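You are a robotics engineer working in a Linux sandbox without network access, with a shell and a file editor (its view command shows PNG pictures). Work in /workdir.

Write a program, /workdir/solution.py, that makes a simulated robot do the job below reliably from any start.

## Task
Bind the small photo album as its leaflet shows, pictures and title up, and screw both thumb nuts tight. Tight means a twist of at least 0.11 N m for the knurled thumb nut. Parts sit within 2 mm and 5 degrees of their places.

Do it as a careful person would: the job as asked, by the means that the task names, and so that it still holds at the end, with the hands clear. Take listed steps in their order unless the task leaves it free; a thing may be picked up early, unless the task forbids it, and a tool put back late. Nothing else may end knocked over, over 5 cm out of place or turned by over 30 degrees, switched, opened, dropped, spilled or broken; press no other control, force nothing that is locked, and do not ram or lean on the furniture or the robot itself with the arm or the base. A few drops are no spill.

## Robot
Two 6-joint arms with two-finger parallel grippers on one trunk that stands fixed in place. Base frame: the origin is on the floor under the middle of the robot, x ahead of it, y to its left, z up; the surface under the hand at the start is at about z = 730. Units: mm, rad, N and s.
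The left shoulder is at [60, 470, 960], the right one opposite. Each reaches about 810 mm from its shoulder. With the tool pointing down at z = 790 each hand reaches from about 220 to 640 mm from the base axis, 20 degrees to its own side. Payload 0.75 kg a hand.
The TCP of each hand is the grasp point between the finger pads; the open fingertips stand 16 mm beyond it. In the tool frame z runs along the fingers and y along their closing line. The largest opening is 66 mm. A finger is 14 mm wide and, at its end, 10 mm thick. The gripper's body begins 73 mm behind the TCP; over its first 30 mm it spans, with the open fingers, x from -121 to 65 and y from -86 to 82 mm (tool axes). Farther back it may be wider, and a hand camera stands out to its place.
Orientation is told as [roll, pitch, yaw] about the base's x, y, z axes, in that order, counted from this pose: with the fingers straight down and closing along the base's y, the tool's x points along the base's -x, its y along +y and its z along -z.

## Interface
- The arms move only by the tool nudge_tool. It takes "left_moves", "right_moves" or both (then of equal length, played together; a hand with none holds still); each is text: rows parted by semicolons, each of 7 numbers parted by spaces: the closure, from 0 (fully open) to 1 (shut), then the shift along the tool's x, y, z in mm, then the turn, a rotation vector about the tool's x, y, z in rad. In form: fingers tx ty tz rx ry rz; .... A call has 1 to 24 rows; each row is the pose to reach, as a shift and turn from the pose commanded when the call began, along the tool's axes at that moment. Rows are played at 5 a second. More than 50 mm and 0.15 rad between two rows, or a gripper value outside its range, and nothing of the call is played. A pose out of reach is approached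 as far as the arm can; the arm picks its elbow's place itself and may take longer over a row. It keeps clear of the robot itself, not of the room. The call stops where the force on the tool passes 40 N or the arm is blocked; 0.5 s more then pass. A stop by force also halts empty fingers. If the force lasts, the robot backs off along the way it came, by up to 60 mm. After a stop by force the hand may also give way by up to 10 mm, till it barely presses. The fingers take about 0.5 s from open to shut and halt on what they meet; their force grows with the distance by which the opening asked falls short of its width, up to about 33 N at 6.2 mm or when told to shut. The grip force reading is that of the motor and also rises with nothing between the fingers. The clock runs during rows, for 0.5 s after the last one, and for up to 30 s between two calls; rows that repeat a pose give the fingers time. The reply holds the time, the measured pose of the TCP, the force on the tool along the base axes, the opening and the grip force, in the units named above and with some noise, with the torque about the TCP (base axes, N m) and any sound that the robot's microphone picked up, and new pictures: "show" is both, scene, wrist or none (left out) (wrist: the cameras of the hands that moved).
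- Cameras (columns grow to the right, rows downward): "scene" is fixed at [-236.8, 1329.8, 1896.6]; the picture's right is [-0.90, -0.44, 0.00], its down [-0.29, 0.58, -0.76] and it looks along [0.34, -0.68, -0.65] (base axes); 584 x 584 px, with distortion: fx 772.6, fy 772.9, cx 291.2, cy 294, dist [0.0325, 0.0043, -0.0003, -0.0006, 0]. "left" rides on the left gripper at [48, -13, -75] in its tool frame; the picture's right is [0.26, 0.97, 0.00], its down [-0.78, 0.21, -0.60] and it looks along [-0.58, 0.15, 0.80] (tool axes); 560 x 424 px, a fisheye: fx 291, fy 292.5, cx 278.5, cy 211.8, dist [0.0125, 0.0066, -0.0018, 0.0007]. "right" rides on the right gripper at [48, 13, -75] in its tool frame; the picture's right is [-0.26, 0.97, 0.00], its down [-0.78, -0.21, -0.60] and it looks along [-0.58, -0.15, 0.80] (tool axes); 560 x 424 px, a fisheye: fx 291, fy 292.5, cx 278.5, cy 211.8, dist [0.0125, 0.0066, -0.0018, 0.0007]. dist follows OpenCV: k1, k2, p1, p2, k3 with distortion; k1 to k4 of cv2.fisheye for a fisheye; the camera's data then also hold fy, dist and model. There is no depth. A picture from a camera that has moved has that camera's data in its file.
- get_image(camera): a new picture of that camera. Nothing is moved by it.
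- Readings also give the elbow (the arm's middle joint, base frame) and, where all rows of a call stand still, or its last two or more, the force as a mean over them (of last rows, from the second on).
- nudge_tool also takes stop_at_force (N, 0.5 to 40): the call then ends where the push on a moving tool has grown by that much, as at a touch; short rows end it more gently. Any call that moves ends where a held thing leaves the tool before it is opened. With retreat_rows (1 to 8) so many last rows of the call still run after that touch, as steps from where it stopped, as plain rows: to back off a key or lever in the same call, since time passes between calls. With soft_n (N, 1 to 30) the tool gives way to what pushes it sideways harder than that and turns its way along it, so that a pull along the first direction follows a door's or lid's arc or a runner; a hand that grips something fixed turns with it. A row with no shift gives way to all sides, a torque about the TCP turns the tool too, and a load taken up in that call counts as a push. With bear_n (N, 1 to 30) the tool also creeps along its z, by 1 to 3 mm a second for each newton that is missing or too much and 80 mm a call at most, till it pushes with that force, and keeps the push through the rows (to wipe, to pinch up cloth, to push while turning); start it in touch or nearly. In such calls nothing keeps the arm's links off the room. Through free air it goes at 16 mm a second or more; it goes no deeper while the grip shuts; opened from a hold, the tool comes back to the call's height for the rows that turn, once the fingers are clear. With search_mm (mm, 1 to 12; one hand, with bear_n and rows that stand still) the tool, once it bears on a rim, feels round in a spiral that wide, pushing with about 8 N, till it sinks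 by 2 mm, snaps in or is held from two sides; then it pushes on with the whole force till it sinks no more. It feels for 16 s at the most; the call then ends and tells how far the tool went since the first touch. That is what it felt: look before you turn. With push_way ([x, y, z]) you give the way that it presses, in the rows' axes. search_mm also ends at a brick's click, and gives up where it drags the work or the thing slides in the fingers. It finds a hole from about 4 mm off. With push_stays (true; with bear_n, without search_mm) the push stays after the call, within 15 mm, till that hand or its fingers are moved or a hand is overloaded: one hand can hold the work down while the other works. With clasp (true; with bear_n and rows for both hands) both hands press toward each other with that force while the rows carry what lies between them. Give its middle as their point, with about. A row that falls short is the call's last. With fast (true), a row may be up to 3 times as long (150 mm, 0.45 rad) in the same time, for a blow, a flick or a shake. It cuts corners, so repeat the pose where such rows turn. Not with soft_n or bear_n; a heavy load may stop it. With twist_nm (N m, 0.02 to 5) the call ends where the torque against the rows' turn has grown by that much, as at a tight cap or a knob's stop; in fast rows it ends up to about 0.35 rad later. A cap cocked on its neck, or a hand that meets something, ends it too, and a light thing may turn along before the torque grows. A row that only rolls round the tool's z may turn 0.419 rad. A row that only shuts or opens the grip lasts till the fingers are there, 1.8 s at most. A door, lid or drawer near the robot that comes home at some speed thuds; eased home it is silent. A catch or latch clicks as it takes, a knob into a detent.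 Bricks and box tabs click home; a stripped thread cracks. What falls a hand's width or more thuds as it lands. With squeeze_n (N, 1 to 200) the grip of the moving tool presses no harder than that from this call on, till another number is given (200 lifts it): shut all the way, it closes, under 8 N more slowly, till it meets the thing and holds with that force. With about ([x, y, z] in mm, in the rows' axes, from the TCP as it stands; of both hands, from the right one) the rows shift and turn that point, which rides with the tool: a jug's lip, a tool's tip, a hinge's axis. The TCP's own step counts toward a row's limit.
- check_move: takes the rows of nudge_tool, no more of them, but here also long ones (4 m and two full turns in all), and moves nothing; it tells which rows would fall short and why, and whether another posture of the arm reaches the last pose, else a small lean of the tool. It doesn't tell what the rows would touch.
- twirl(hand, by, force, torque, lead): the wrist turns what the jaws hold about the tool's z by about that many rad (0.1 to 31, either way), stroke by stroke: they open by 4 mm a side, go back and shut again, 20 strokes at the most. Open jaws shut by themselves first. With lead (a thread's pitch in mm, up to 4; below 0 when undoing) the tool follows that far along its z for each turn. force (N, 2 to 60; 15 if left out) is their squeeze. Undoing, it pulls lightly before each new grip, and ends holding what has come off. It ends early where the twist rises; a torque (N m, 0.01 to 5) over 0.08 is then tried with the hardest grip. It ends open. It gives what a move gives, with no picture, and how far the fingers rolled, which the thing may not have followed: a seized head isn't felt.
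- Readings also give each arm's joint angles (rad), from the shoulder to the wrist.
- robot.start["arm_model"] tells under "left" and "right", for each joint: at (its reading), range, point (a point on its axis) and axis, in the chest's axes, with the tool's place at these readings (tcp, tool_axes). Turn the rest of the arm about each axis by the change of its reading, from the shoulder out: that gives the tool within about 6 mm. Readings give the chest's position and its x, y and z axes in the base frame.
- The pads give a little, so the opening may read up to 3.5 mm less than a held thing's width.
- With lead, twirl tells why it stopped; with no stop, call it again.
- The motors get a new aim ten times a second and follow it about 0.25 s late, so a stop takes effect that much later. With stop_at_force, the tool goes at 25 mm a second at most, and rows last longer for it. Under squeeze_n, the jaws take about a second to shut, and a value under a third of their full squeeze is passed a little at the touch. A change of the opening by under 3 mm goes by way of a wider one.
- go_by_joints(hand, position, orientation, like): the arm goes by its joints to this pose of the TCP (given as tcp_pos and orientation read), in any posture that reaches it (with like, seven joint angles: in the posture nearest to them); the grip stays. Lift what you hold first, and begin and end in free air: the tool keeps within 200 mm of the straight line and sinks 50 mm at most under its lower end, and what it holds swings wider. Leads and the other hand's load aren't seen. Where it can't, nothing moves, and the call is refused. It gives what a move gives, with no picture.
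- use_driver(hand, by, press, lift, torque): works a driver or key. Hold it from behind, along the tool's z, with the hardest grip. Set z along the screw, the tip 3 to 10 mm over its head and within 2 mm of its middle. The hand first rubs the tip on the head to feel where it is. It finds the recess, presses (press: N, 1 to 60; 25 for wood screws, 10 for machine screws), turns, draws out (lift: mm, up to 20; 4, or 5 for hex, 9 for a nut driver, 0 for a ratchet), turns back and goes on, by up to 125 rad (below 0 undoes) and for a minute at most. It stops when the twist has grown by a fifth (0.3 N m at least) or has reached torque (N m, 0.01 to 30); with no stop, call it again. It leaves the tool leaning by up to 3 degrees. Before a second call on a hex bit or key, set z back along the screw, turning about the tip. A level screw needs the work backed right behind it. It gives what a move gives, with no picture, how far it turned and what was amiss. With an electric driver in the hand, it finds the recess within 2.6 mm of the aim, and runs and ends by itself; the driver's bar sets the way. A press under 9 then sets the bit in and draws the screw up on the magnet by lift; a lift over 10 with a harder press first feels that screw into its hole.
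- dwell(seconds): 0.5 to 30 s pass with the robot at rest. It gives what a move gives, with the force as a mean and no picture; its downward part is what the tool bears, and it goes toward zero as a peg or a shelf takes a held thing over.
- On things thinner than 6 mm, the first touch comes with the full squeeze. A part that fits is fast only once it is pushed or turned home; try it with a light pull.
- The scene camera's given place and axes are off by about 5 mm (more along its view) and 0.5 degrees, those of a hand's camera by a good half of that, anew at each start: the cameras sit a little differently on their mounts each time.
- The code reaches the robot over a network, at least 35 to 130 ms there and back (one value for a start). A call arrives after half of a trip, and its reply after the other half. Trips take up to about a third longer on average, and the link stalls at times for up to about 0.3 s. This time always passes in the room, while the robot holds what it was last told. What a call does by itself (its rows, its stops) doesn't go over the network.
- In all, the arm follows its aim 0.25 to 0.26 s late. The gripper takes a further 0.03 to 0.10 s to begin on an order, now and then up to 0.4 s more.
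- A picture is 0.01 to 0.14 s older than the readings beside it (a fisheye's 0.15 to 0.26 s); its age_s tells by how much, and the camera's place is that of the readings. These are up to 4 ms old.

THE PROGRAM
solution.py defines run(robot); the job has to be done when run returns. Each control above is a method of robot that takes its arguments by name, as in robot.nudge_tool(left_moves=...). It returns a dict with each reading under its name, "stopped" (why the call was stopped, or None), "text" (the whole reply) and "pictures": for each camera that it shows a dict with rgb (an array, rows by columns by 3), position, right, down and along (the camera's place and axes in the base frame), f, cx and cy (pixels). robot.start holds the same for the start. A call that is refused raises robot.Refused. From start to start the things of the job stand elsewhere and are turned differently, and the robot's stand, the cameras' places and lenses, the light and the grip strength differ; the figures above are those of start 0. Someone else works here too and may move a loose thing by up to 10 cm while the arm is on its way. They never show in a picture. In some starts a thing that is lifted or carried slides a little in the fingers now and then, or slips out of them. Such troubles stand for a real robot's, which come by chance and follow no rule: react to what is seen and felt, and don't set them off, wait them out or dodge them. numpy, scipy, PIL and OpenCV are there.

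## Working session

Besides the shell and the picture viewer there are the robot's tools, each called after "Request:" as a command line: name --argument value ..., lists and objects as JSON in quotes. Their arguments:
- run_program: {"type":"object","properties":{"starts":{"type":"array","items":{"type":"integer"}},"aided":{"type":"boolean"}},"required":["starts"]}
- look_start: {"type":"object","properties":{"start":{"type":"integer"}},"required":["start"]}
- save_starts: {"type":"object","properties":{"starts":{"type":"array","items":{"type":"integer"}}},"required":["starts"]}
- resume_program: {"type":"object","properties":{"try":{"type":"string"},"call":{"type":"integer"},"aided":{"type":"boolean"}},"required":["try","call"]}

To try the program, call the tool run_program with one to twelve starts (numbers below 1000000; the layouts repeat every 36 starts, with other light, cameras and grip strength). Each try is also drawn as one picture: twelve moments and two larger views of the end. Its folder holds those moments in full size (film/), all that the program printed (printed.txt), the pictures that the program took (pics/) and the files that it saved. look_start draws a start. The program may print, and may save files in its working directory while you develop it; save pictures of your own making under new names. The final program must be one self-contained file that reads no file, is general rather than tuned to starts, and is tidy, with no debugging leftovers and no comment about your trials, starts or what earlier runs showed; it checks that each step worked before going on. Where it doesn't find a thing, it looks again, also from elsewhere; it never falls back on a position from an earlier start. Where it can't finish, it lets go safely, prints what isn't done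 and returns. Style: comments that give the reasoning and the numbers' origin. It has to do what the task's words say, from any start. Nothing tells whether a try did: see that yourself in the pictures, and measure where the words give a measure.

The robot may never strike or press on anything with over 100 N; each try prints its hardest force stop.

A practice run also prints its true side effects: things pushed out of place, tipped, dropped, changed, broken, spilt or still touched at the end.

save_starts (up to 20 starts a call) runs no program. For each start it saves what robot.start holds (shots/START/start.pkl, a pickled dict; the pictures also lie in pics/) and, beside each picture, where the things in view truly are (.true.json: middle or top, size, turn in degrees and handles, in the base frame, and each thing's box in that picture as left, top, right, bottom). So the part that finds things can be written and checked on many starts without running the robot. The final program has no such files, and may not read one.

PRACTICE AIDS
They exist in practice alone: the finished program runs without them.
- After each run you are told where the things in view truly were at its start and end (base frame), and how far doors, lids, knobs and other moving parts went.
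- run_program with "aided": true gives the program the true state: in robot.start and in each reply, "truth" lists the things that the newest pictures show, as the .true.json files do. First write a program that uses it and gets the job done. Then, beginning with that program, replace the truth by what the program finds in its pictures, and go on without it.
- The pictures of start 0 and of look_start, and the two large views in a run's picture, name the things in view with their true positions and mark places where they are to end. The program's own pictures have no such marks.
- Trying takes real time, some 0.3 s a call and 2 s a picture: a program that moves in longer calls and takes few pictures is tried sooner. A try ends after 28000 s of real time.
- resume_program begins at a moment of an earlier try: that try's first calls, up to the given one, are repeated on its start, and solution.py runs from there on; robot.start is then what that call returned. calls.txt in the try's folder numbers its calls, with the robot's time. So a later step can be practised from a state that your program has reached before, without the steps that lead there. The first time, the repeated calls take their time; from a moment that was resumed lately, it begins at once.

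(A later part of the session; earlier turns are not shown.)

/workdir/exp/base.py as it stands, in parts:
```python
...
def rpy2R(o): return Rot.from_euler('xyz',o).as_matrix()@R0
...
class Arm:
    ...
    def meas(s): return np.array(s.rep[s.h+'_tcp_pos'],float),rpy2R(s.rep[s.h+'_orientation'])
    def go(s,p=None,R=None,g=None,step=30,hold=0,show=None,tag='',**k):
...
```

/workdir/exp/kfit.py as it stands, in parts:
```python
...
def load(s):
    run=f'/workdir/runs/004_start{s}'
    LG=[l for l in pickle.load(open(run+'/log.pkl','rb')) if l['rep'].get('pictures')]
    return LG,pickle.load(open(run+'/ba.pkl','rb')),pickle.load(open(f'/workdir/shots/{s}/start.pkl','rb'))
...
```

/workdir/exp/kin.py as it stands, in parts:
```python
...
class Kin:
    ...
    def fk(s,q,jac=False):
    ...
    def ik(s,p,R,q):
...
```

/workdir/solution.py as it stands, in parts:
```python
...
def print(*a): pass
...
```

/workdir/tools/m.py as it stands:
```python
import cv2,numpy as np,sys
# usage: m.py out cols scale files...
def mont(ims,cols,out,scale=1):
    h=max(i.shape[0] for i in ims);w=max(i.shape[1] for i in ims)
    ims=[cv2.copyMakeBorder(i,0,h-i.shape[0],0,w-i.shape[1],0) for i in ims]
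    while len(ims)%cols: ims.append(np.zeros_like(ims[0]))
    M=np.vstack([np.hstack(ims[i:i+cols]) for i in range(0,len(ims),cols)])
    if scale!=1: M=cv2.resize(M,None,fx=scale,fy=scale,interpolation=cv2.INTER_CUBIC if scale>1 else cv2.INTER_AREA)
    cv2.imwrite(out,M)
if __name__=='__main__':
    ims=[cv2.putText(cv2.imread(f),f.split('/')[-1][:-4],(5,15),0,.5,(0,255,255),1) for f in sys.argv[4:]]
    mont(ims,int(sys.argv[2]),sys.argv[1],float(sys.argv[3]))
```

View /workdir/view/a.png

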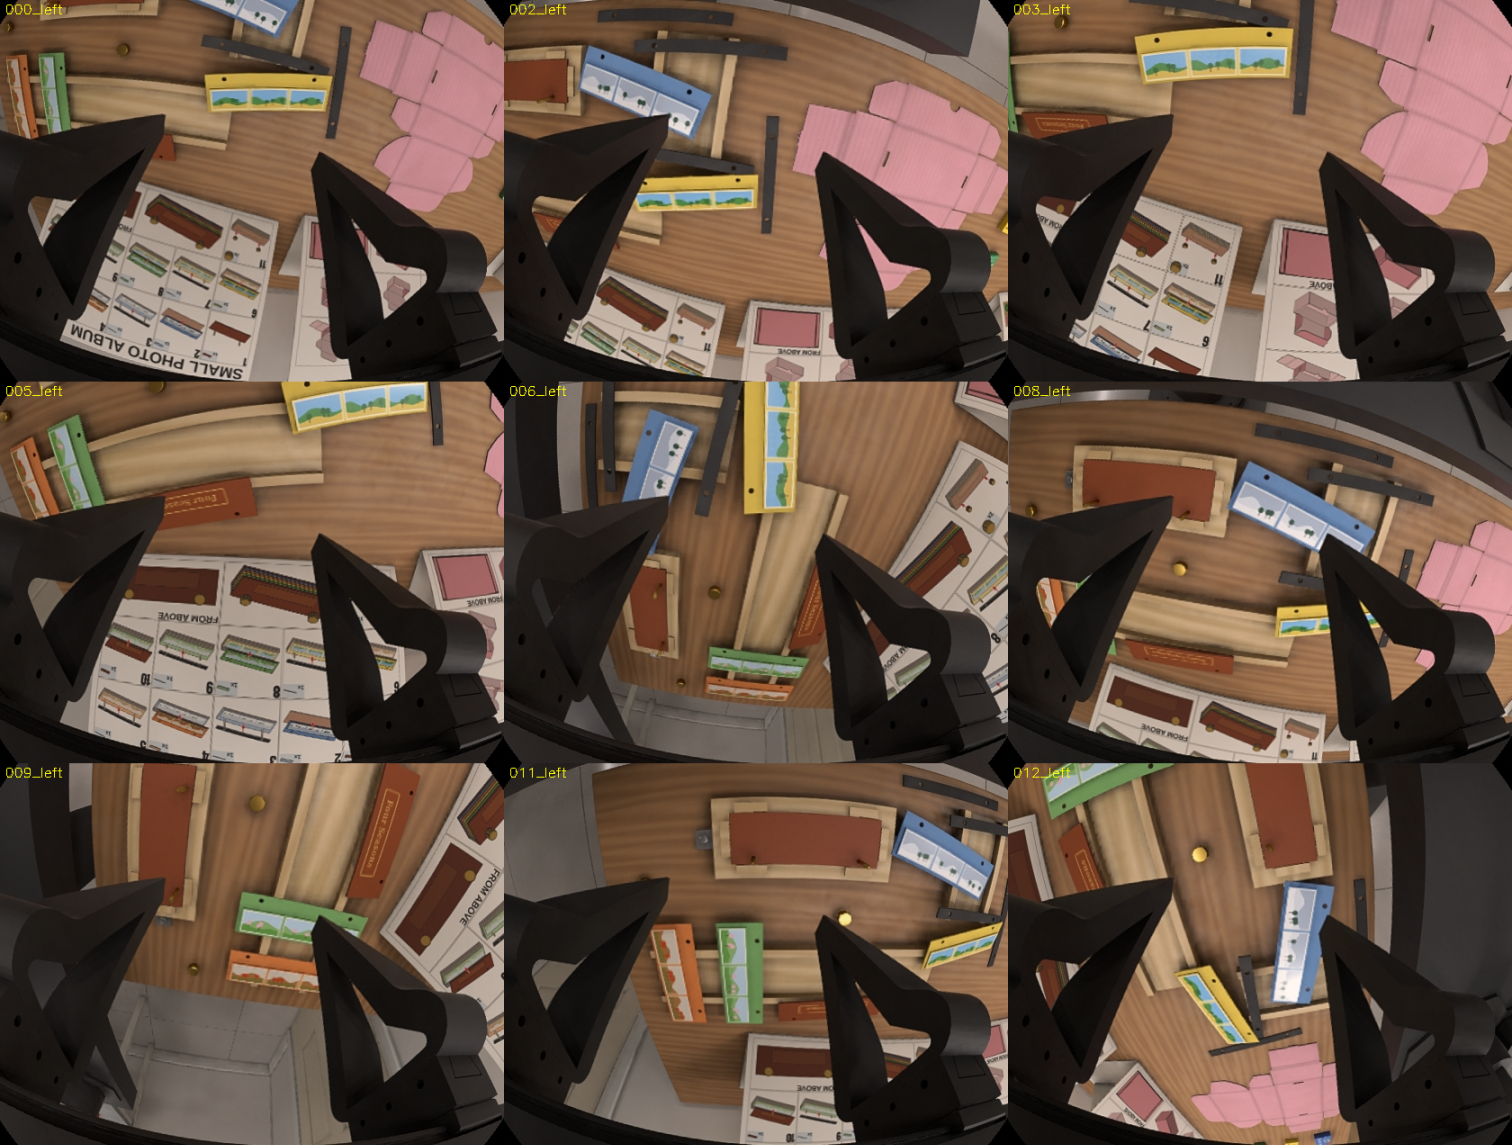

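```bash
cd /workdir; python tools/m.py view/a.png 3 1 runs/003_start0/pics/0{03,06,08,11,82,84,86,90,92}_left.png; python - <<'E'
import json
for s in range(36):
    T={}
    for c in ['scene','left','right']:
        for t in json.load(open(f'shots/{s}/pics/000_{c}.true.json'))['things']:
            T[(t['name'],tuple(t['centre']))]=t
    o=[]
    for (n,c),t in sorted(T.items()):
        if 'pink' in n or 'leaflet' in n or 'rest' in n or not('album' in n or 'nut' in n): continue
        k=n.replace('album','').replace('page','').replace('knurled thumb','').replace('cover','').strip()[:2]
        o.append('%s(%d,%d,%d y%d t%d)'%(k,c[0],c[1],c[2]-730,t['yaw'],t['tilt']))
    print(s,' '.join(o))
E
```

```text
0 ba(285,100,32 y-90 t0) fr(482,84,18 y-1 t0) sp(252,415,17 y119 t0) sp(310,339,18 y78 t3) sp(382,458,1 y164 t0) sp(386,404,17 y-27 t0) bl(280,319,20 y104 t4) gr(479,-5,18 y-1 t0) nu(355,30,7 y93 t0) nu(361,-63,7 y-36 t0) or(477,-94,18 y-1 t0) ye(498,200,18 y-179 t0)
1 ba(335,-50,32 y-90 t0) fr(524,7,18 y179 t0) sp(273,12,1 y82 t0) sp(294,200,24 y-72 t8) sp(380,301,15 y115 t7) sp(561,60,17 y8 t0) bl(557,222,12 y90 t12) gr(555,-184,18 y-3 t0) nu(335,-234,7 y18 t0) nu(422,-115,7 y-130 t0) or(332,-247,14 y-13 t23) ye(283,291,15 y95 t8)
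2 ba(285,0,32 y-90 t0) fr(457,-13,18 y-5 t0) sp(239,366,15 y-79 t9) sp(281,253,17 y86 t10) sp(303,302,17 y-92 t0) sp(328,396,4 y-7 t0) bl(464,76,18 y-5 t0) gr(420,-136,24 y-7 t15) nu(225,-114,7 y172 t0) nu(356,-131,17 y-54 t15) or(426,-235,15 y177 t23) ye(404,295,12 y-160 t7)
3 ba(335,0,32 y-90 t0) fr(527,45,18 y12 t0) sp(277,323,17 y70 t0) sp(336,375,13 y71 t6) sp(371,281,18 y-90 t0) sp(444,340,1 y92 t180) bl(503,135,18 y-1 t0) gr(321,-139,7 y178 t8) nu(414,66,7 y-55 t0) nu(641,-145,7 y-130 t0) or(516,-107,18 y-129 t0) ye(437,215,20 y-180 t2)
4 ba(335,0,32 y-90 t0) fr(520,10,18 y0 t0) sp(257,313,1 y-103 t0) sp(296,309,18 y85 t2) sp(415,255,17 y-90 t0) sp(448,346,1 y-89 t0) bl(307,263,21 y-73 t2) gr(463,-89,18 y5 t1) nu(284,-124,7 y-121 t0) nu(389,-189,7 y143 t0) or(520,-168,18 y0 t0) ye(466,155,19 y-31 t3)
5 ba(285,100,32 y-90 t0) fr(488,107,18 y-4 t0) sp(246,390,25 y-93 t9) sp(311,411,21 y-68 t9) sp(439,428,1 y137 t0) sp(479,255,17 y23 t0) bl(279,270,2 y177 t0) gr(481,19,18 y-4 t0) nu(289,-73,7 y-98 t0) nu(358,192,7 y81 t0) or(359,-84,17 y13 t1) ye(288,452,18 y-141 t9)
6 ba(335,0,32 y-90 t0) fr(527,-22,18 y2 t0) sp(274,178,9 y97 t5) sp(318,369,17 y-63 t0) sp(421,325,17 y114 t0) sp(588,208,10 y-101 t18) bl(469,52,17 y179 t10) gr(529,-111,18 y2 t0) nu(271,61,7 y-149 t0) nu(381,-139,7 y-104 t0) or(532,-200,18 y2 t0) ye(363,323,21 y63 t0)
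7 ba(285,100,32 y-90 t0) fr(533,159,13 y-87 t18) sp(200,303,1 y-88 t0) sp(233,368,17 y-86 t0) sp(364,360,24 y-94 t9) sp(384,467,1 y-171 t0) bl(290,292,18 y74 t1) gr(470,21,18 y0 t0) nu(333,-96,7 y109 t0) nu(382,154,7 y-94 t0) or(470,-68,18 y0 t0) ye(415,371,17 y101 t14)
8 ba(285,0,32 y-90 t0) fr(479,5,18 y2 t0) sp(197,321,1 y78 t0) sp(265,226,14 y-92 t9) sp(356,288,17 y-95 t0) sp(472,195,17 y176 t0) bl(436,129,18 y179 t0) gr(482,-83,18 y2 t0) nu(231,-129,7 y14 t0) nu(344,-139,7 y-111 t0) or(485,-172,18 y2 t0) ye(450,314,12 y-174 t7)
9 ba(285,50,32 y-90 t0) fr(486,40,18 y3 t0) sp(209,403,17 y-66 t0) sp(299,314,17 y61 t0) sp(378,429,1 y-165 t0) sp(463,405,1 y-142 t0) bl(425,438,5 y-58 t0) gr(474,159,18 y13 t0) nu(243,167,7 y27 t0) nu(269,-125,7 y76 t0) or(496,-137,18 y3 t0) ye(272,361,21 y145 t0)
10 ba(335,0,32 y-90 t0) fr(569,240,14 y-93 t8) sp(280,284,17 y-80 t0) sp(324,291,17 y-81 t0) sp(367,298,17 y-81 t0) sp(476,97,17 y53 t15) bl(443,388,11 y-89 t16) gr(511,-185,14 y82 t14) nu(269,-46,7 y-147 t0) nu(406,-25,7 y-41 t0) or(458,73,16 y108 t15) ye(298,247,21 y-106 t0)
11 ba(285,100,32 y-90 t0) fr(411,123,18 y-63 t0) sp(271,328,17 y-97 t0) sp(315,323,17 y-97 t0) sp(359,317,17 y-97 t0) sp(463,398,1 y-138 t0) bl(283,344,21 y-1 t0) gr(525,91,14 y87 t9) nu(229,175,7 y159 t0) nu(544,11,7 y58 t0) or(377,-126,14 y-153 t7) ye(485,356,13 y76 t5)
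12 ba(385,0,32 y-90 t0) fr(528,26,18 y15 t0) sp(299,340,1 y80 t0) sp(381,201,17 y-81 t0) sp(432,327,13 y66 t6) sp(543,293,10 y-171 t6) bl(410,336,16 y77 t6) gr(562,-95,18 y-7 t0) nu(419,-134,7 y-35 t0) nu(630,-210,7 y-57 t0) or(477,-202,16 y22 t9) ye(583,254,15 y-56 t7)
13 ba(335,-50,32 y-90 t0) fr(558,162,18 y128 t0) sp(270,230,17 y97 t0) sp(330,215,17 y-79 t0) sp(373,223,18 y-79 t0) sp(442,324,1 y-179 t0) bl(391,183,21 y97 t5) gr(550,-139,18 y-3 t0) nu(264,-42,7 y35 t0) nu(421,-160,7 y-77 t0) or(546,-228,18 y-3 t0) ye(281,162,21 y97 t0)
14 ba(385,50,32 y-90 t0) fr(566,47,18 y7 t0) sp(340,362,17 y49 t0) sp(366,459,13 y50 t6) sp(417,354,17 y-104 t0) sp(548,374,1 y-147 t0) bl(555,135,18 y7 t0) gr(578,-42,18 y7 t0) nu(316,18,7 y-102 t0) nu(444,-94,7 y109 t0) or(589,-130,18 y7 t0) ye(524,334,18 y121 t23)
15 ba(335,50,32 y-90 t0) fr(546,53,18 y7 t0) sp(261,363,17 y-65 t0) sp(319,345,17 y-81 t0) sp(384,374,17 y107 t0) sp(531,343,1 y-178 t0) bl(304,341,21 y73 t0) gr(557,-35,18 y7 t0) nu(275,200,7 y88 t0) nu(277,9,7 y-129 t0) or(567,-123,18 y7 t0) ye(489,338,14 y28 t5)
16 ba(385,100,32 y-90 t0) fr(575,98,18 y-3 t0) sp(316,153,1 y83 t0) sp(329,382,17 y-100 t0) sp(416,368,17 y-100 t0) sp(492,419,14 y42 t10) bl(580,187,18 y-3 t0) gr(569,9,18 y-3 t0) nu(442,-30,7 y141 t0) nu(462,76,7 y82 t0) or(516,-119,16 y-178 t22) ye(393,361,21 y-70 t0)
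17 ba(285,100,32 y-90 t0) fr(452,98,18 y-1 t0) sp(220,369,17 y-83 t0) sp(264,375,17 y-83 t0) sp(297,367,17 y-85 t0) sp(343,465,14 y-63 t6) bl(483,291,18 y-4 t0) gr(452,9,18 y-1 t0) nu(330,-90,20 y-117 t6) nu(366,9,7 y-48 t0) or(327,-94,11 y-174 t6) ye(299,427,21 y-90 t0)
18 ba(335,0,32 y-90 t0) fr(520,10,18 y0 t0) sp(256,301,1 y80 t0) sp(282,255,17 y-90 t0) sp(370,255,17 y-90 t0) sp(414,255,17 y-90 t0) bl(520,99,18 y0 t0) gr(520,-79,18 y0 t0) nu(317,-136,7 y5 t0) nu(592,34,7 y-139 t0) or(520,-168,18 y0 t0) ye(438,244,18 y-131 t12)
19 ba(335,-50,32 y-90 t0) fr(548,-50,18 y3 t0) sp(309,202,17 y-78 t0) sp(325,278,29 y-62 t16) sp(433,119,11 y27 t7) sp(495,127,17 y27 t0) bl(496,29,18 y8 t10) gr(511,-140,18 y178 t0) nu(276,-15,7 y103 t0) nu(312,-266,7 y-109 t0) or(329,-236,10 y166 t14) ye(399,243,15 y8 t14)
20 ba(385,0,32 y-90 t0) fr(560,1,18 y4 t0) sp(357,282,17 y-88 t0) sp(401,283,17 y-88 t0) sp(506,340,12 y7 t7) sp(523,62,17 y171 t0) bl(308,224,17 y-87 t10) gr(566,-87,18 y4 t0) nu(323,-136,7 y-153 t0) nu(344,-193,7 y-137 t0) or(531,-198,18 y31 t0) ye(477,293,16 y70 t7)
21 ba(285,100,32 y-90 t0) fr(471,111,18 y-2 t0) sp(216,392,17 y-96 t0) sp(260,383,17 y-99 t0) sp(347,372,17 y-98 t0) sp(415,186,15 y-140 t11) bl(277,415,21 y117 t0) gr(469,22,18 y-2 t0) nu(340,94,7 y-103 t0) nu(352,-66,7 y105 t0) or(466,-67,18 y-2 t0) ye(506,297,17 y111 t13)
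22 ba(335,-50,32 y-90 t0) fr(503,-48,18 y3 t0) sp(296,211,17 y81 t0) sp(352,264,17 y113 t0) sp(442,321,1 y-175 t0) sp(535,258,1 y-34 t0) bl(340,210,21 y-85 t6) gr(497,-138,18 y-7 t0) nu(257,-255,7 y164 t0) nu(665,-230,7 y-34 t0) or(436,-264,14 y-178 t8) ye(535,220,6 y25 t1)
23 ba(385,-100,32 y-90 t0) fr(578,-89,18 y-2 t0) sp(344,201,17 y-110 t0) sp(385,186,17 y-109 t0) sp(427,172,24 y-110 t8) sp(595,185,10 y61 t10) bl(559,70,18 y4 t0) gr(625,-225,17 y96 t21) nu(398,-259,17 y-69 t9) nu(461,-140,7 y23 t0) or(458,-269,14 y-18 t9) ye(454,235,18 y-82 t8)
24 ba(335,100,32 y-90 t0) fr(527,107,18 y-2 t0) sp(278,476,13 y-93 t8) sp(311,395,17 y-96 t0) sp(398,386,17 y-96 t0) sp(521,297,18 y-20 t5) bl(529,238,14 y90 t4) gr(525,18,18 y-2 t0) nu(299,-127,8 y-31 t87) nu(631,-107,7 y-145 t0) or(397,-82,11 y3 t6) ye(420,431,20 y159 t11)
25 ba(285,50,32 y-90 t0) fr(501,71,18 y0 t0) sp(200,275,1 y-79 t180) sp(202,-43,1 y-88 t0) sp(237,363,17 y95 t0) sp(305,349,17 y-81 t0) bl(501,160,18 y0 t0) gr(500,-18,18 y0 t0) nu(354,-109,17 y78 t18) nu(392,-166,7 y175 t0) or(369,-122,11 y20 t5) ye(436,329,13 y-70 t7)
26 ba(335,100,32 y-90 t0) fr(514,119,18 y3 t0) sp(276,325,17 y114 t0) sp(311,415,15 y-82 t9) sp(394,358,17 y-87 t0) sp(457,420,1 y-39 t0) bl(509,208,18 y3 t0) gr(520,30,18 y3 t0) nu(262,125,7 y-170 t0) nu(319,-113,7 y-145 t0) or(469,-85,17 y24 t9) ye(429,328,20 y-36 t3)
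27 ba(335,-50,32 y-90 t0) fr(538,-10,18 y0 t0) sp(263,211,19 y53 t2) sp(336,99,1 y156 t0) sp(371,197,17 y-101 t0) sp(404,183,17 y-111 t0) bl(318,204,20 y15 t2) gr(537,-99,18 y0 t0) nu(265,-78,7 y-114 t0) nu(395,-264,8 y-15 t87) or(431,-226,12 y167 t6) ye(530,246,12 y-66 t9)
28 ba(285,100,32 y-90 t0) fr(486,105,18 y-4 t0) sp(301,306,15 y102 t9) sp(398,386,21 y-81 t4) sp(442,470,6 y106 t16) sp(544,355,11 y-112 t60) bl(491,194,18 y-4 t0) gr(480,16,18 y-4 t0) nu(211,18,7 y-101 t0) nu(363,203,7 y-146 t0) or(474,-73,18 y-4 t0) ye(400,432,21 y143 t16)
29 ba(335,-50,32 y-90 t0) fr(542,-38,18 y2 t0) sp(255,116,1 y-88 t0) sp(314,244,17 y-103 t0) sp(511,286,1 y-45 t0) sp(520,217,4 y-10 t2) bl(538,51,18 y2 t0) gr(545,-127,18 y2 t0) nu(267,-206,7 y87 t0) nu(299,-277,7 y-149 t0) or(548,-216,18 y2 t0) ye(424,232,18 y102 t0)
30 ba(335,-50,32 y-90 t0) fr(532,-40,18 y-167 t0) sp(336,236,17 y78 t0) sp(365,232,17 y-106 t0) sp(407,220,17 y-106 t0) sp(503,245,1 y-157 t0) bl(322,229,21 y175 t3) gr(520,-129,18 y0 t0) nu(413,-6,7 y152 t0) nu(599,-250,7 y-137 t0) or(520,-218,18 y0 t0) ye(517,185,13 y60 t9)
31 ba(285,100,32 y-90 t0) fr(470,110,18 y0 t0) sp(231,467,1 y-104 t0) sp(284,376,17 y-89 t0) sp(372,378,17 y-89 t0) sp(470,184,17 y173 t0) bl(392,445,16 y-95 t21) gr(470,21,18 y0 t0) nu(336,-81,7 y-71 t0) nu(551,-120,7 y88 t0) or(245,-100,8 y32 t5) ye(271,336,21 y-109 t4)
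32 ba(385,-50,32 y-90 t0) fr(563,50,18 y3 t0) sp(304,124,1 y-81 t0) sp(327,199,17 y-86 t0) sp(419,217,22 y89 t2) sp(436,163,17 y-89 t0) bl(575,245,16 y85 t12) gr(568,-39,18 y3 t0) nu(390,-224,7 y-87 t0) nu(437,-281,7 y-166 t0) or(551,-130,18 y15 t0) ye(451,242,21 y131 t2)
33 ba(335,0,32 y-90 t0) fr(535,15,18 y1 t0) sp(268,339,1 y-84 t0) sp(347,305,25 y-91 t5) sp(350,149,1 y-157 t0) sp(430,277,17 y-84 t0) bl(534,104,18 y1 t0) gr(536,-74,18 y1 t0) nu(276,-127,7 y26 t0) nu(401,-106,7 y-126 t0) or(538,-163,18 y1 t0) ye(382,240,20 y35 t1)
34 ba(385,50,32 y-90 t0) fr(570,60,18 y0 t0) sp(314,281,1 y96 t0) sp(335,311,17 y-83 t0) sp(427,348,17 y-94 t0) sp(584,179,17 y-178 t0) bl(461,376,20 y174 t4) gr(570,-29,18 y0 t0) nu(324,-42,7 y113 t0) nu(484,-20,7 y-49 t0) or(433,-161,2 y173 t0) ye(557,201,21 y-53 t2)
35 ba(335,-150,32 y-90 t0) fr(563,-105,18 y125 t0) sp(247,-63,1 y84 t0) sp(404,-54,16 y86 t10) sp(411,105,20 y-87 t4) sp(514,31,17 y3 t0) bl(299,127,18 y-123 t0) gr(515,-237,18 y-2 t0) nu(303,-358,7 y-125 t0) nu(310,-309,7 y2 t0) or(500,-351,18 y-177 t0) ye(466,167,13 y143 t22)
```

View /workdir/view/a.png

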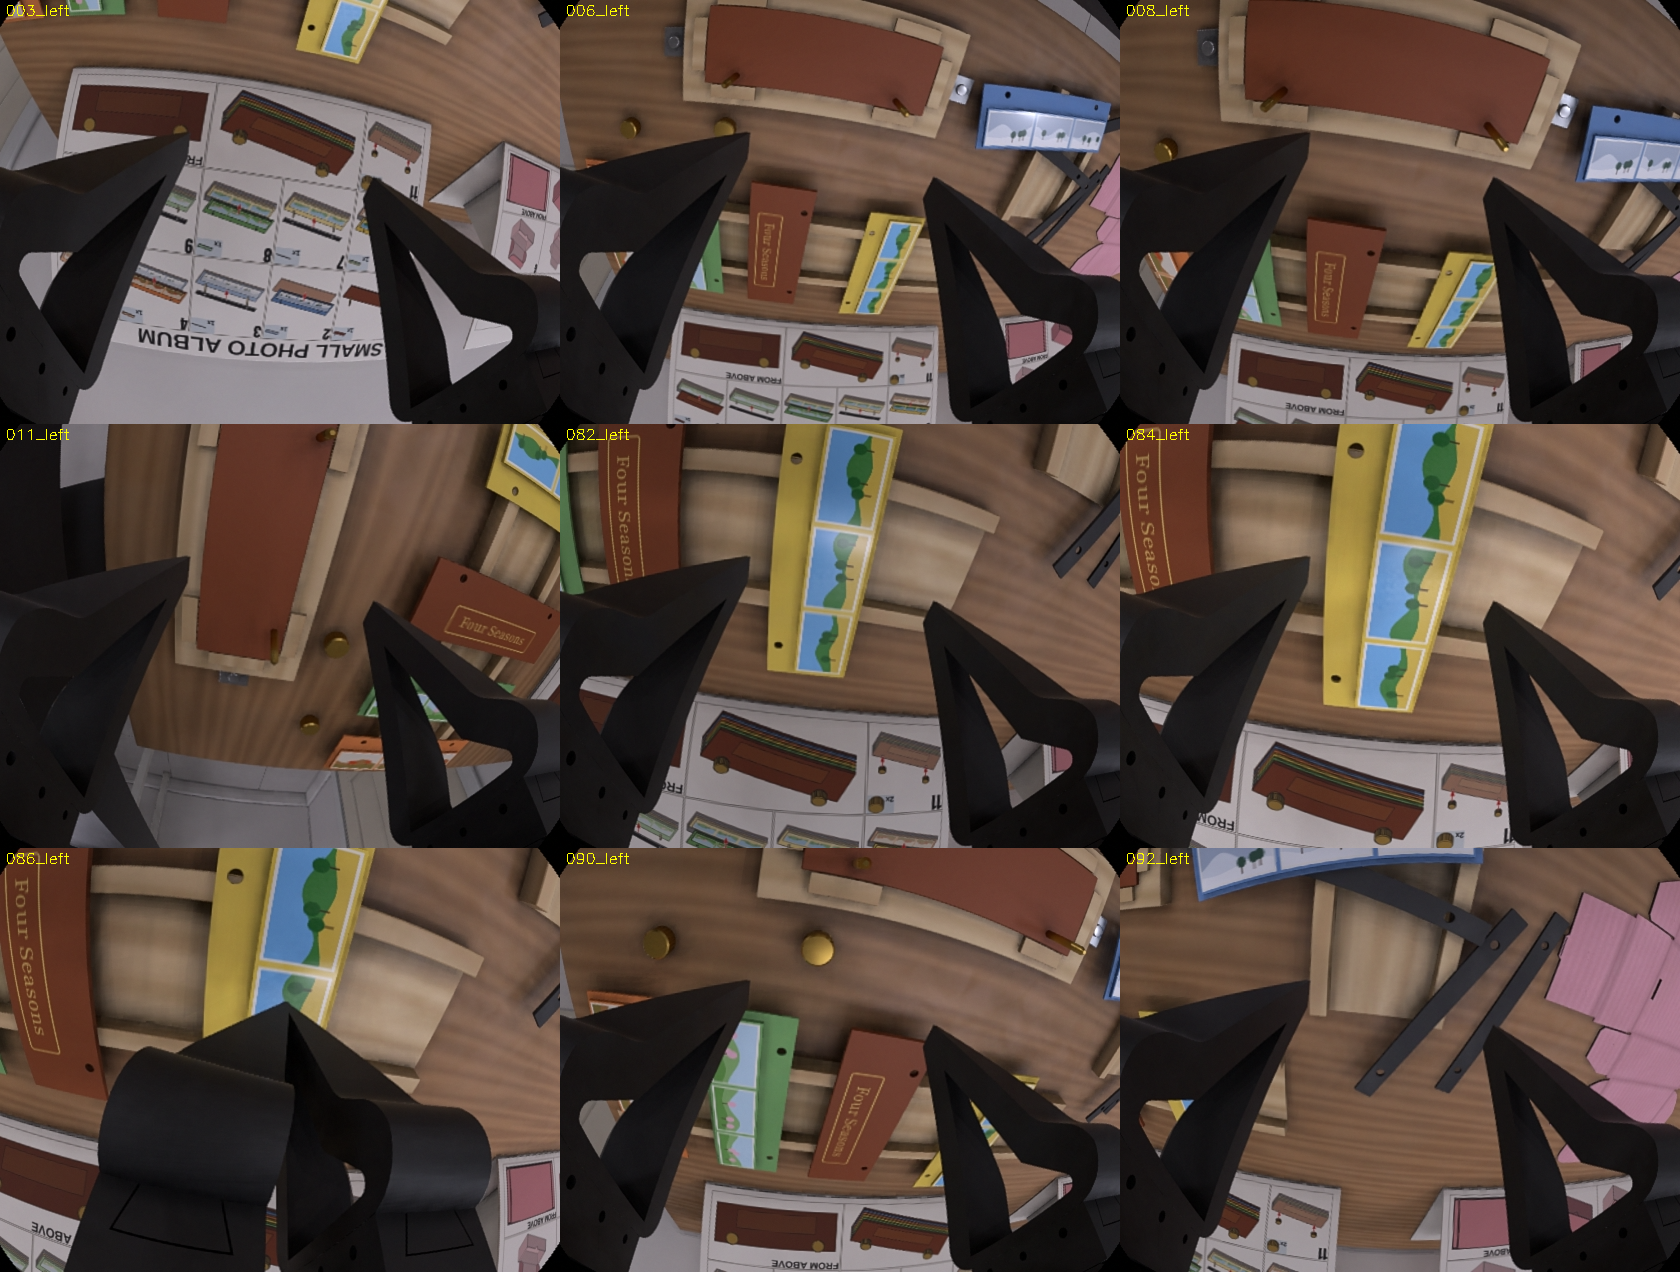

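```bash
cd /workdir; cat exp/base.py exp/kin.py > solution.py; cat >> solution.py <<'E'
import builtins
def print(*a): pass
def run(robot):
    h='left';a=Arm(robot,h);K=Kin(robot.start,h);rng=np.random.default_rng(1)
    T=[]
    def qm():
        p,R=a.meas();return K.ik(p,R,np.array(a.rep[h+'_joint angles'])[J])
    def send(qs,tag):
        rows=[]
        for q in qs:
            p,R=K.fk(q);rows.append(' '.join('%.5f'%v for v in [0,*(a.cR.T@(p-a.cp)),*Rot.from_matrix(a.cR.T@R).as_rotvec()]))
        q0=qm();a.rep=robot.nudge_tool(left_moves=';'.join(rows));a.cp,a.cR=p,R
        T.append(dict(tag=tag,qs=np.array(qs),q0=q0,q1=qm(),F=a.rep[h+'_wrist_force'],M=a.rep[h+'_ft_torque'],t=a.rep['time']))
    builtins.print(robot.check_move(left_moves='0 0 0 10 0 0 0')['text'])
    builtins.print(robot.check_move(left_moves='0 0 0 10 0 0 0;0 -900 0 10 0 0 0')['text'])
    P=np.array([340,60,860.]);R=rpy2R([0,0,-1.57])
    a.go(P,R,hold=2)
    qc=K.ik(P,R,qm());d=np.array([4,13,15,9,9,5])/1000
    for i in range(50):
        u=d*rng.uniform(.6,1.7,6)*np.where(rng.random(6)<.5,-1,1);q=qm()
        send([q+u],'step')
    for i in range(50):
        u=d*rng.uniform(.6,2.2,6)*np.where(rng.random(6)<.5,-1,1);q=qm()
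        send([q+u,q],'pulse')
    for i in range(8):
        q=qc+rng.normal(0,.01,6)
        send([q+d*(-1)**k*A for k,A in enumerate(np.linspace(2.6,.9,16))]+[q],'dither')
    for i in range(3):
        q0=qm();t=a.rep['time']
        a.rep=robot.go_by_joints(hand=h,position=list(P+[0,0,5*i]),orientation=[0,0,-1.57])
        builtins.print(a.rep['time']-t,a.meas()[0]-P-[0,0,5*i],a.rep['text'][:150])
        a.cp,a.cR=P+[0,0,5*i],R
        qc=K.ik(a.cp,a.cR,qm())
        for s in (1,-1,1,-1): send([qc+s*2.5*d]*2,'after')
    pickle.dump(T,open('T.pkl','wb'))
E
```

```text
(no output)
```

Request:
run_program --starts '[0,8]'

```text
start 0: the program crashed; ended at 96 s after 104 calls; force stops 0; side effects: none; picture: runs/006_start0/film.png
truly, at the start (base frame, mm): blue album page middle [280.0, 319.0, 750.0], turned 104.0 degrees; album spacer middle [252.0, 415.0, 747.0], turned 119.0 degrees; orange album page middle [477.0, -94.0, 748.0], turned -1.0 degrees; album spacer middle [310.0, 339.0, 748.0], turned 78.0 degrees; yellow album page middle [498.0, 200.0, 748.0], turned -179.0 degrees; album spacer middle [386.0, 404.0, 747.0], turned -27.0 degrees; green album page middle [479.0, -5.0, 748.0], turned -1.0 degrees; album spacer middle [382.0, 458.0, 731.0], turned 164.0 degrees; album front cover middle [482.0, 84.0, 748.0], turned -1.0 degrees; knurled thumb nut middle [355.0, 30.0, 737.0], turned 93.0 degrees; knurled thumb nut middle [361.0, -63.0, 737.0], turned -36.0 degrees; album back cover middle [285.0, 100.0, 762.0], turned -90.0 degrees; spacer rest middle [322.0, 365.0, 738.0], turned 2.0 degrees; page rest middle [482.0, 84.0, 738.0], turned -91.0 degrees; album leaflet middle [735.0, 147.0, 863.0], turned -90.0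 degrees; pink mailer right inner wall middle [320.0, 518.0, 731.0], turned to -0.0 degrees (shut 90.0, open 0.0)
truly, at the end (base frame, mm): blue album page middle [280.0, 319.0, 750.0], turned 104.0 degrees; album spacer middle [252.0, 415.0, 747.0], turned 119.0 degrees; orange album page middle [477.0, -94.0, 748.0], turned -1.0 degrees; album spacer middle [310.0, 339.0, 748.0], turned 78.0 degrees; yellow album page middle [498.0, 200.0, 748.0], turned -179.0 degrees; album spacer middle [386.0, 404.0, 747.0], turned -27.0 degrees; green album page middle [479.0, -5.0, 748.0], turned -1.0 degrees; album spacer middle [382.0, 458.0, 731.0], turned 164.0 degrees; album front cover middle [482.0, 84.0, 748.0], turned -1.0 degrees; knurled thumb nut middle [355.0, 30.0, 737.0], turned 93.0 degrees; knurled thumb nut middle [361.0, -63.0, 737.0], turned -36.0 degrees; album back cover middle [285.0, 100.0, 762.0], turned -90.0 degrees; page rest middle [482.0, 84.0, 738.0], turned -91.0 degrees; spacer rest middle [322.0, 365.0, 738.0], turned 2.0 degrees
truly, parts that move: pink mailer right inner wall turns from 90 (shut) to 0 (open) degrees: -0 at the start, -0 to -0 on the way, -0 at the end; pink mailer right wall top turns from 90 (shut) to 0 (open) degrees: -0 at the start, -0 to -0 on the way, -0 at the end
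every row is in reach
left hand would fall short: row 2 (row 2: the arm is stretched; short by 743.0 mm and 0.0 rad; no clear posture reaches the last pose from here)
Traceback (most recent call last):
  File "solution.py", line 92, in run
    send([q+d*(-1)**k*A for k,A in enumerate(np.linspace(2.6,.9,16))]+[q],'dither')
    ~~~~^^^^^^^^^^^^^^^^^^^^^^^^^^^^^^^^^^^^^^^^^^^^^^^^^^^^^^^^^^^^^^^^^^^^^^^^^^^
  File "solution.py", line 77, in send
    q0=qm();a.rep=robot.nudge_tool(left_moves=';'.join(rows));a.cp,a.cR=p,R
                  ~~~~~~~~~~~~~~~~^^^^^^^^^^^^^^^^^^^^^^^^^^^
Refused: row 1 steps farther than a row can; nothing moved

start 8: the program crashed; ended at 95 s after 104 calls; force stops 0; side effects: none; picture: runs/006_start8/film.png
truly, at the start (base frame, mm): blue album page middle [436.0, 129.0, 748.0], turned 179.0 degrees; album spacer middle [197.0, 321.0, 731.0], turned 78.0 degrees; orange album page middle [485.0, -172.0, 748.0], turned 2.0 degrees; album spacer middle [265.0, 226.0, 744.0], turned -92.0 degrees; yellow album page middle [450.0, 314.0, 742.0], turned -174.0 degrees; album spacer middle [472.0, 195.0, 747.0], turned 176.0 degrees; green album page middle [482.0, -83.0, 748.0], turned 2.0 degrees; album spacer middle [356.0, 288.0, 747.0], turned -95.0 degrees; album front cover middle [479.0, 5.0, 748.0], turned 2.0 degrees; knurled thumb nut middle [231.0, -129.0, 737.0], turned 14.0 degrees; knurled thumb nut middle [344.0, -139.0, 737.0], turned -111.0 degrees; album back cover middle [285.0, 0.0, 762.0], turned -90.0 degrees; spacer rest middle [290.0, 293.0, 738.0], turned -5.0 degrees; page rest middle [479.0, 5.0, 738.0], turned -88.0 degrees; pink mailer right inner wall middle [320.0, 418.0, 731.0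], turned to -0.0 degrees (shut 90.0, open 0.0)
truly, at the end (base frame, mm): blue album page middle [436.0, 129.0, 748.0], turned 179.0 degrees; album spacer middle [197.0, 321.0, 731.0], turned 78.0 degrees; orange album page middle [485.0, -172.0, 748.0], turned 2.0 degrees; album spacer middle [265.0, 226.0, 744.0], turned -92.0 degrees; yellow album page middle [450.0, 314.0, 742.0], turned -174.0 degrees; album spacer middle [472.0, 195.0, 747.0], turned 176.0 degrees; green album page middle [482.0, -83.0, 748.0], turned 2.0 degrees; album spacer middle [356.0, 288.0, 747.0], turned -95.0 degrees; album front cover middle [479.0, 5.0, 748.0], turned 2.0 degrees; knurled thumb nut middle [231.0, -129.0, 737.0], turned 14.0 degrees; knurled thumb nut middle [344.0, -139.0, 737.0], turned -111.0 degrees; album back cover middle [285.0, 0.0, 762.0], turned -90.0 degrees; page rest middle [479.0, 5.0, 738.0], turned -88.0 degrees; spacer rest middle [290.0, 293.0, 738.0], turned -5.0 degrees; album leaflet middle [713.0, 150.0, 863.0], turned -92.0 degrees; pink mailer right inner wall middle [320.0, 418.0, 731.0], turned to -0.0 degrees (shut 90.0, open 0.0)
truly, parts that move: pink mailer right inner wall turns from 90 (shut) to 0 (open) degrees: -0 at the start, -0 to -0 on the way, -0 at the end
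every row is in reach
left hand would fall short: row 2 (row 2: the arm is stretched; short by 756.0 mm and 0.0 rad; no clear posture reaches the last pose from here)
Traceback (most recent call last):
  File "solution.py", line 92, in run
    send([q+d*(-1)**k*A for k,A in enumerate(np.linspace(2.6,.9,16))]+[q],'dither')
    ~~~~^^^^^^^^^^^^^^^^^^^^^^^^^^^^^^^^^^^^^^^^^^^^^^^^^^^^^^^^^^^^^^^^^^^^^^^^^^^
  File "solution.py", line 77, in send
    q0=qm();a.rep=robot.nudge_tool(left_moves=';'.join(rows));a.cp,a.cR=p,R
                  ~~~~~~~~~~~~~~~~^^^^^^^^^^^^^^^^^^^^^^^^^^^
Refused: row 1 steps farther than a row can; nothing moved
```

```bash
cd /workdir; python - <<'E'
s=open('solution.py').read()
s=s.replace("np.linspace(2.6,.9,16)","np.linspace(1.7,.8,16)").replace("for s in (1,-1,1,-1): send([qc+s*2.5*d]*2,'after')","for s in (1,-1,1,-1): send([qc,qc+s*2.5*d,qc+s*2.5*d],'after')\n        send([qc],'c')")
s=s.replace("q=qc+rng.normal(0,.01,6)\n        send([q+","q=qm()+rng.normal(0,.005,6)\n        send([q]+[q+")
s=s.replace("t=a.rep['time']))","t=a.rep['time']));pickle.dump(T,open('T.pkl','wb'))")
s=s.replace("    builtins.print(robot.check_move","    #(robot.check_move")
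open('solution.py','w').write(s)
E
```

```text
(no output)
```

Request:
run_program --starts '[8]'

```text
start 8: the program ran to its end; ended at 149 s after 127 calls; force stops 0; side effects: none; picture: runs/007_start8/film.png
truly, at the start (base frame, mm): blue album page middle [436.0, 129.0, 748.0], turned 179.0 degrees; album spacer middle [197.0, 321.0, 731.0], turned 78.0 degrees; orange album page middle [485.0, -172.0, 748.0], turned 2.0 degrees; album spacer middle [265.0, 226.0, 744.0], turned -92.0 degrees; yellow album page middle [450.0, 314.0, 742.0], turned -174.0 degrees; album spacer middle [472.0, 195.0, 747.0], turned 176.0 degrees; green album page middle [482.0, -83.0, 748.0], turned 2.0 degrees; album spacer middle [356.0, 288.0, 747.0], turned -95.0 degrees; album front cover middle [479.0, 5.0, 748.0], turned 2.0 degrees; knurled thumb nut middle [231.0, -129.0, 737.0], turned 14.0 degrees; knurled thumb nut middle [344.0, -139.0, 737.0], turned -111.0 degrees; album back cover middle [285.0, 0.0, 762.0], turned -90.0 degrees; spacer rest middle [290.0, 293.0, 738.0], turned -5.0 degrees; page rest middle [479.0, 5.0, 738.0], turned -88.0 degrees; pink mailer right inner wall middle [320.0, 418.0, 731.0], turned to -0.0 degrees (shut 90.0, open 0.0)
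truly, at the end (base frame, mm): blue album page middle [436.0, 129.0, 748.0], turned 179.0 degrees; album spacer middle [197.0, 321.0, 731.0], turned 78.0 degrees; orange album page middle [485.0, -172.0, 748.0], turned 2.0 degrees; album spacer middle [265.0, 226.0, 744.0], turned -92.0 degrees; yellow album page middle [450.0, 314.0, 742.0], turned -174.0 degrees; album spacer middle [472.0, 195.0, 747.0], turned 176.0 degrees; green album page middle [482.0, -83.0, 748.0], turned 2.0 degrees; album spacer middle [356.0, 288.0, 747.0], turned -95.0 degrees; album front cover middle [479.0, 5.0, 748.0], turned 2.0 degrees; knurled thumb nut middle [231.0, -129.0, 737.0], turned 14.0 degrees; knurled thumb nut middle [344.0, -139.0, 737.0], turned -111.0 degrees; album back cover middle [285.0, 0.0, 762.0], turned -90.0 degrees; page rest middle [479.0, 5.0, 738.0], turned -88.0 degrees; spacer rest middle [290.0, 293.0, 738.0], turned -5.0 degrees; album leaflet middle [713.0, 150.0, 863.0], turned -92.0 degrees; pink mailer right inner wall middle [320.0, 418.0, 731.0], turned to -0.0 degrees (shut 90.0, open 0.0)
truly, parts that move: pink mailer right inner wall turns from 90 (shut) to 0 (open) degrees: -0 at the start, -0 to -0 on the way, -0 at the end; pink mailer right wall top turns from 90 (shut) to 0 (open) degrees: -0 at the start, -0 to -0 on the way, -0 at the end
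1.5 [ -3.9   3.8 -23.8] time: 130.1
left_tcp_pos: [336.1, 63.8, 836.2]
left_orientation: [-0.028, 0.043, -1.574]
left_wrist_force: [6.9, -9.7, -2.3]
left_ft_torque: [0.14, 0.
0.8000000000000114 [ -1.2   4.5 -11.7] time: 136.5
left_tcp_pos: [338.8, 64.5, 853.3]
left_orientation: [-0.012, 0.023, -1.572]
left_wrist_force: [-3.4, 4.0, -1.4]
left_ft_torque: [-0.12, -
0.8000000000000114 [ -1.6   4.7 -11.8] time: 143.0
left_tcp_pos: [338.4, 64.7, 858.2]
left_orientation: [-0.014, 0.021, -1.569]
left_wrist_force: [-4.1, 6.0, -1.4]
left_ft_torque: [-0.12, -
```

```bash
cd /workdir; cat > exp/fr.py <<'E'
import pickle,numpy as np,sys
try:
    import matplotlib;matplotlib.use('Agg');import matplotlib.pyplot as plt
except Exception as e: print(e);plt=None
np.set_printoptions(precision=1,suppress=True,linewidth=200)
T=pickle.load(open('runs/007_start8/T.pkl','rb'))
import cv2
def plot(series,xr,yr,W=420,H=330,title=''):
    I=np.full((H,W,3),255,np.uint8)
    f=lambda x,y:(int((x-xr[0])/(xr[1]-xr[0])*W),int(H-(y-yr[0])/(yr[1]-yr[0])*H))
    for x in np.arange(-50,51,5): cv2.line(I,f(x,yr[0]),f(x,yr[1]),(220,220,220) if x else (0,0,0));cv2.line(I,f(xr[0],x),f(xr[1],x),(220,220,220) if x else (0,0,0))
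    for (X,Y),c in zip(series,[(0,0,255),(255,0,0),(0,150,0)]):
        for x,y in zip(X,Y): cv2.circle(I,f(x,y),2,c,-1)
    cv2.putText(I,title,(5,15),0,.5,(0,0,0));return I
o=[]
for j in range(6):
    S=[]
    for tag in ['step','pulse']:
        t=[x for x in T if x['tag']==tag][1:]
        S.append(([(x['qs'][0][j]-x['q0'][j])*1e3 for x in t],[(x['q1'][j]-x['q0'][j])*1e3 for x in t]))
    r=[12,35,35,22,22,14][j]
    o.append(plot(S,(-r,r),(-r/1.5,r/1.5),title='joint %d grid 5 mrad'%j))
sys.path.insert(0,'tools');from m import mont;mont(o,3,'view/a.png')
for x in T:
    if x['tag'] in('dither','after','c'): print(x['tag'],(x['q1']-x['qs'][-1])*1e3,x['F'],x['M'])
E
python exp/fr.py
```

```text
No module named 'matplotlib'
dither [ -0.    7.2 -23.9  -3.9  11.   -0.6] [2.1, -1.8, 2.8] [0.13, 0.13, 0.02]
dither [  1.   13.3 -12.2  -4.8   3.7   1.4] [5.6, -7.4, 2.0] [0.16, 0.08, 0.05]
dither [-0.6 19.7 -1.7 -2.8 -1.6 -1.6] [7.5, -11.2, 0.4] [0.21, 0.04, -0.02]
dither [  0.1  15.  -22.1  -4.2   9.5   0.6] [3.8, -5.1, 1.6] [0.07, 0.14, 0.01]
dither [-0.  12.5 -7.9 -2.5  1.3  1.7] [4.9, -8.2, 1.5] [0.16, 0.05, 0.03]
dither [-1.1 10.2  0.3 -2.4 -3.5 -3. ] [6.4, -8.3, 0.6] [0.0, 0.0, -0.04]
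dither [  0.4   8.6 -20.5  -0.9  11.    2.4] [4.1, -5.3, 1.7] [0.08, 0.14, 0.05]
dither [ 2.5  8.8 -9.9 -2.7  2.   1.7] [3.9, -6.2, 2.1] [0.15, 0.12, 0.01]
after [-1.7 17.3  4.4 -1.7 -6.9 -1.9] [1.1, -0.8, 0.6] [-0.09, -0.11, 0.01]
after [ 1.4 50.5 12.5  0.7  0.7  2.5] [2.3, -1.3, -4.0] [0.11, 0.17, 0.09]
after [-2.3  4.2  2.5 -3.2 -6.1 -0.5] [-0.9, 0.4, 2.5] [-0.13, -0.15, 0.0]
after [ 3.8 45.4 15.9  0.7  2.4  1.9] [0.0, -0.5, -3.3] [0.12, 0.16, 0.03]
c [-2.  12.7  0.4 -4.6 -5.1 -3.2] [2.1, -2.1, 1.0] [-0.13, -0.16, -0.04]
after [-4.3 10.8 -8.4 -2.5  3.8 -4.1] [-0.2, 0.3, 2.1] [-0.12, -0.13, -0.04]
after [ 4.3 45.1 16.2  3.6  2.1 10. ] [0.4, -0.5, -4.7] [0.03, 0.12, 0.05]
after [-4.6  2.8 -5.2 -2.4  4.2 -8.6] [1.3, -0.7, 3.2] [-0.12, -0.17, -0.04]
after [ 2.  44.  10.4  3.4  2.5  3.9] [2.2, -4.9, -2.2] [0.12, 0.16, 0.05]
c [ -3.   10.5  13.    0.1 -11.3  -2. ] [0.8, -2.0, 0.5] [-0.09, -0.13, -0.06]
after [-2.7  3.1  2.6 -5.  -3.4 -3.6] [-1.6, 2.7, 1.2] [-0.1, -0.17, -0.04]
after [ 1.3 42.9 17.   4.7  4.   4.5] [0.1, -0.7, -4.3] [0.08, 0.15, 0.0]
after [-4.6 -1.2  4.2 -3.1 -5.4 -6.4] [0.5, -0.8, 2.1] [-0.09, -0.14, -0.01]
after [ 0.9 49.   8.   4.   6.3  0.2] [-0.7, -0.4, -3.6] [-0.1, 0.01, 0.02]
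c [-7.6 14.8  1.7 -2.9 -3.7 -7.5] [1.8, -2.8, 1.1] [-0.08, -0.17, -0.03]
```

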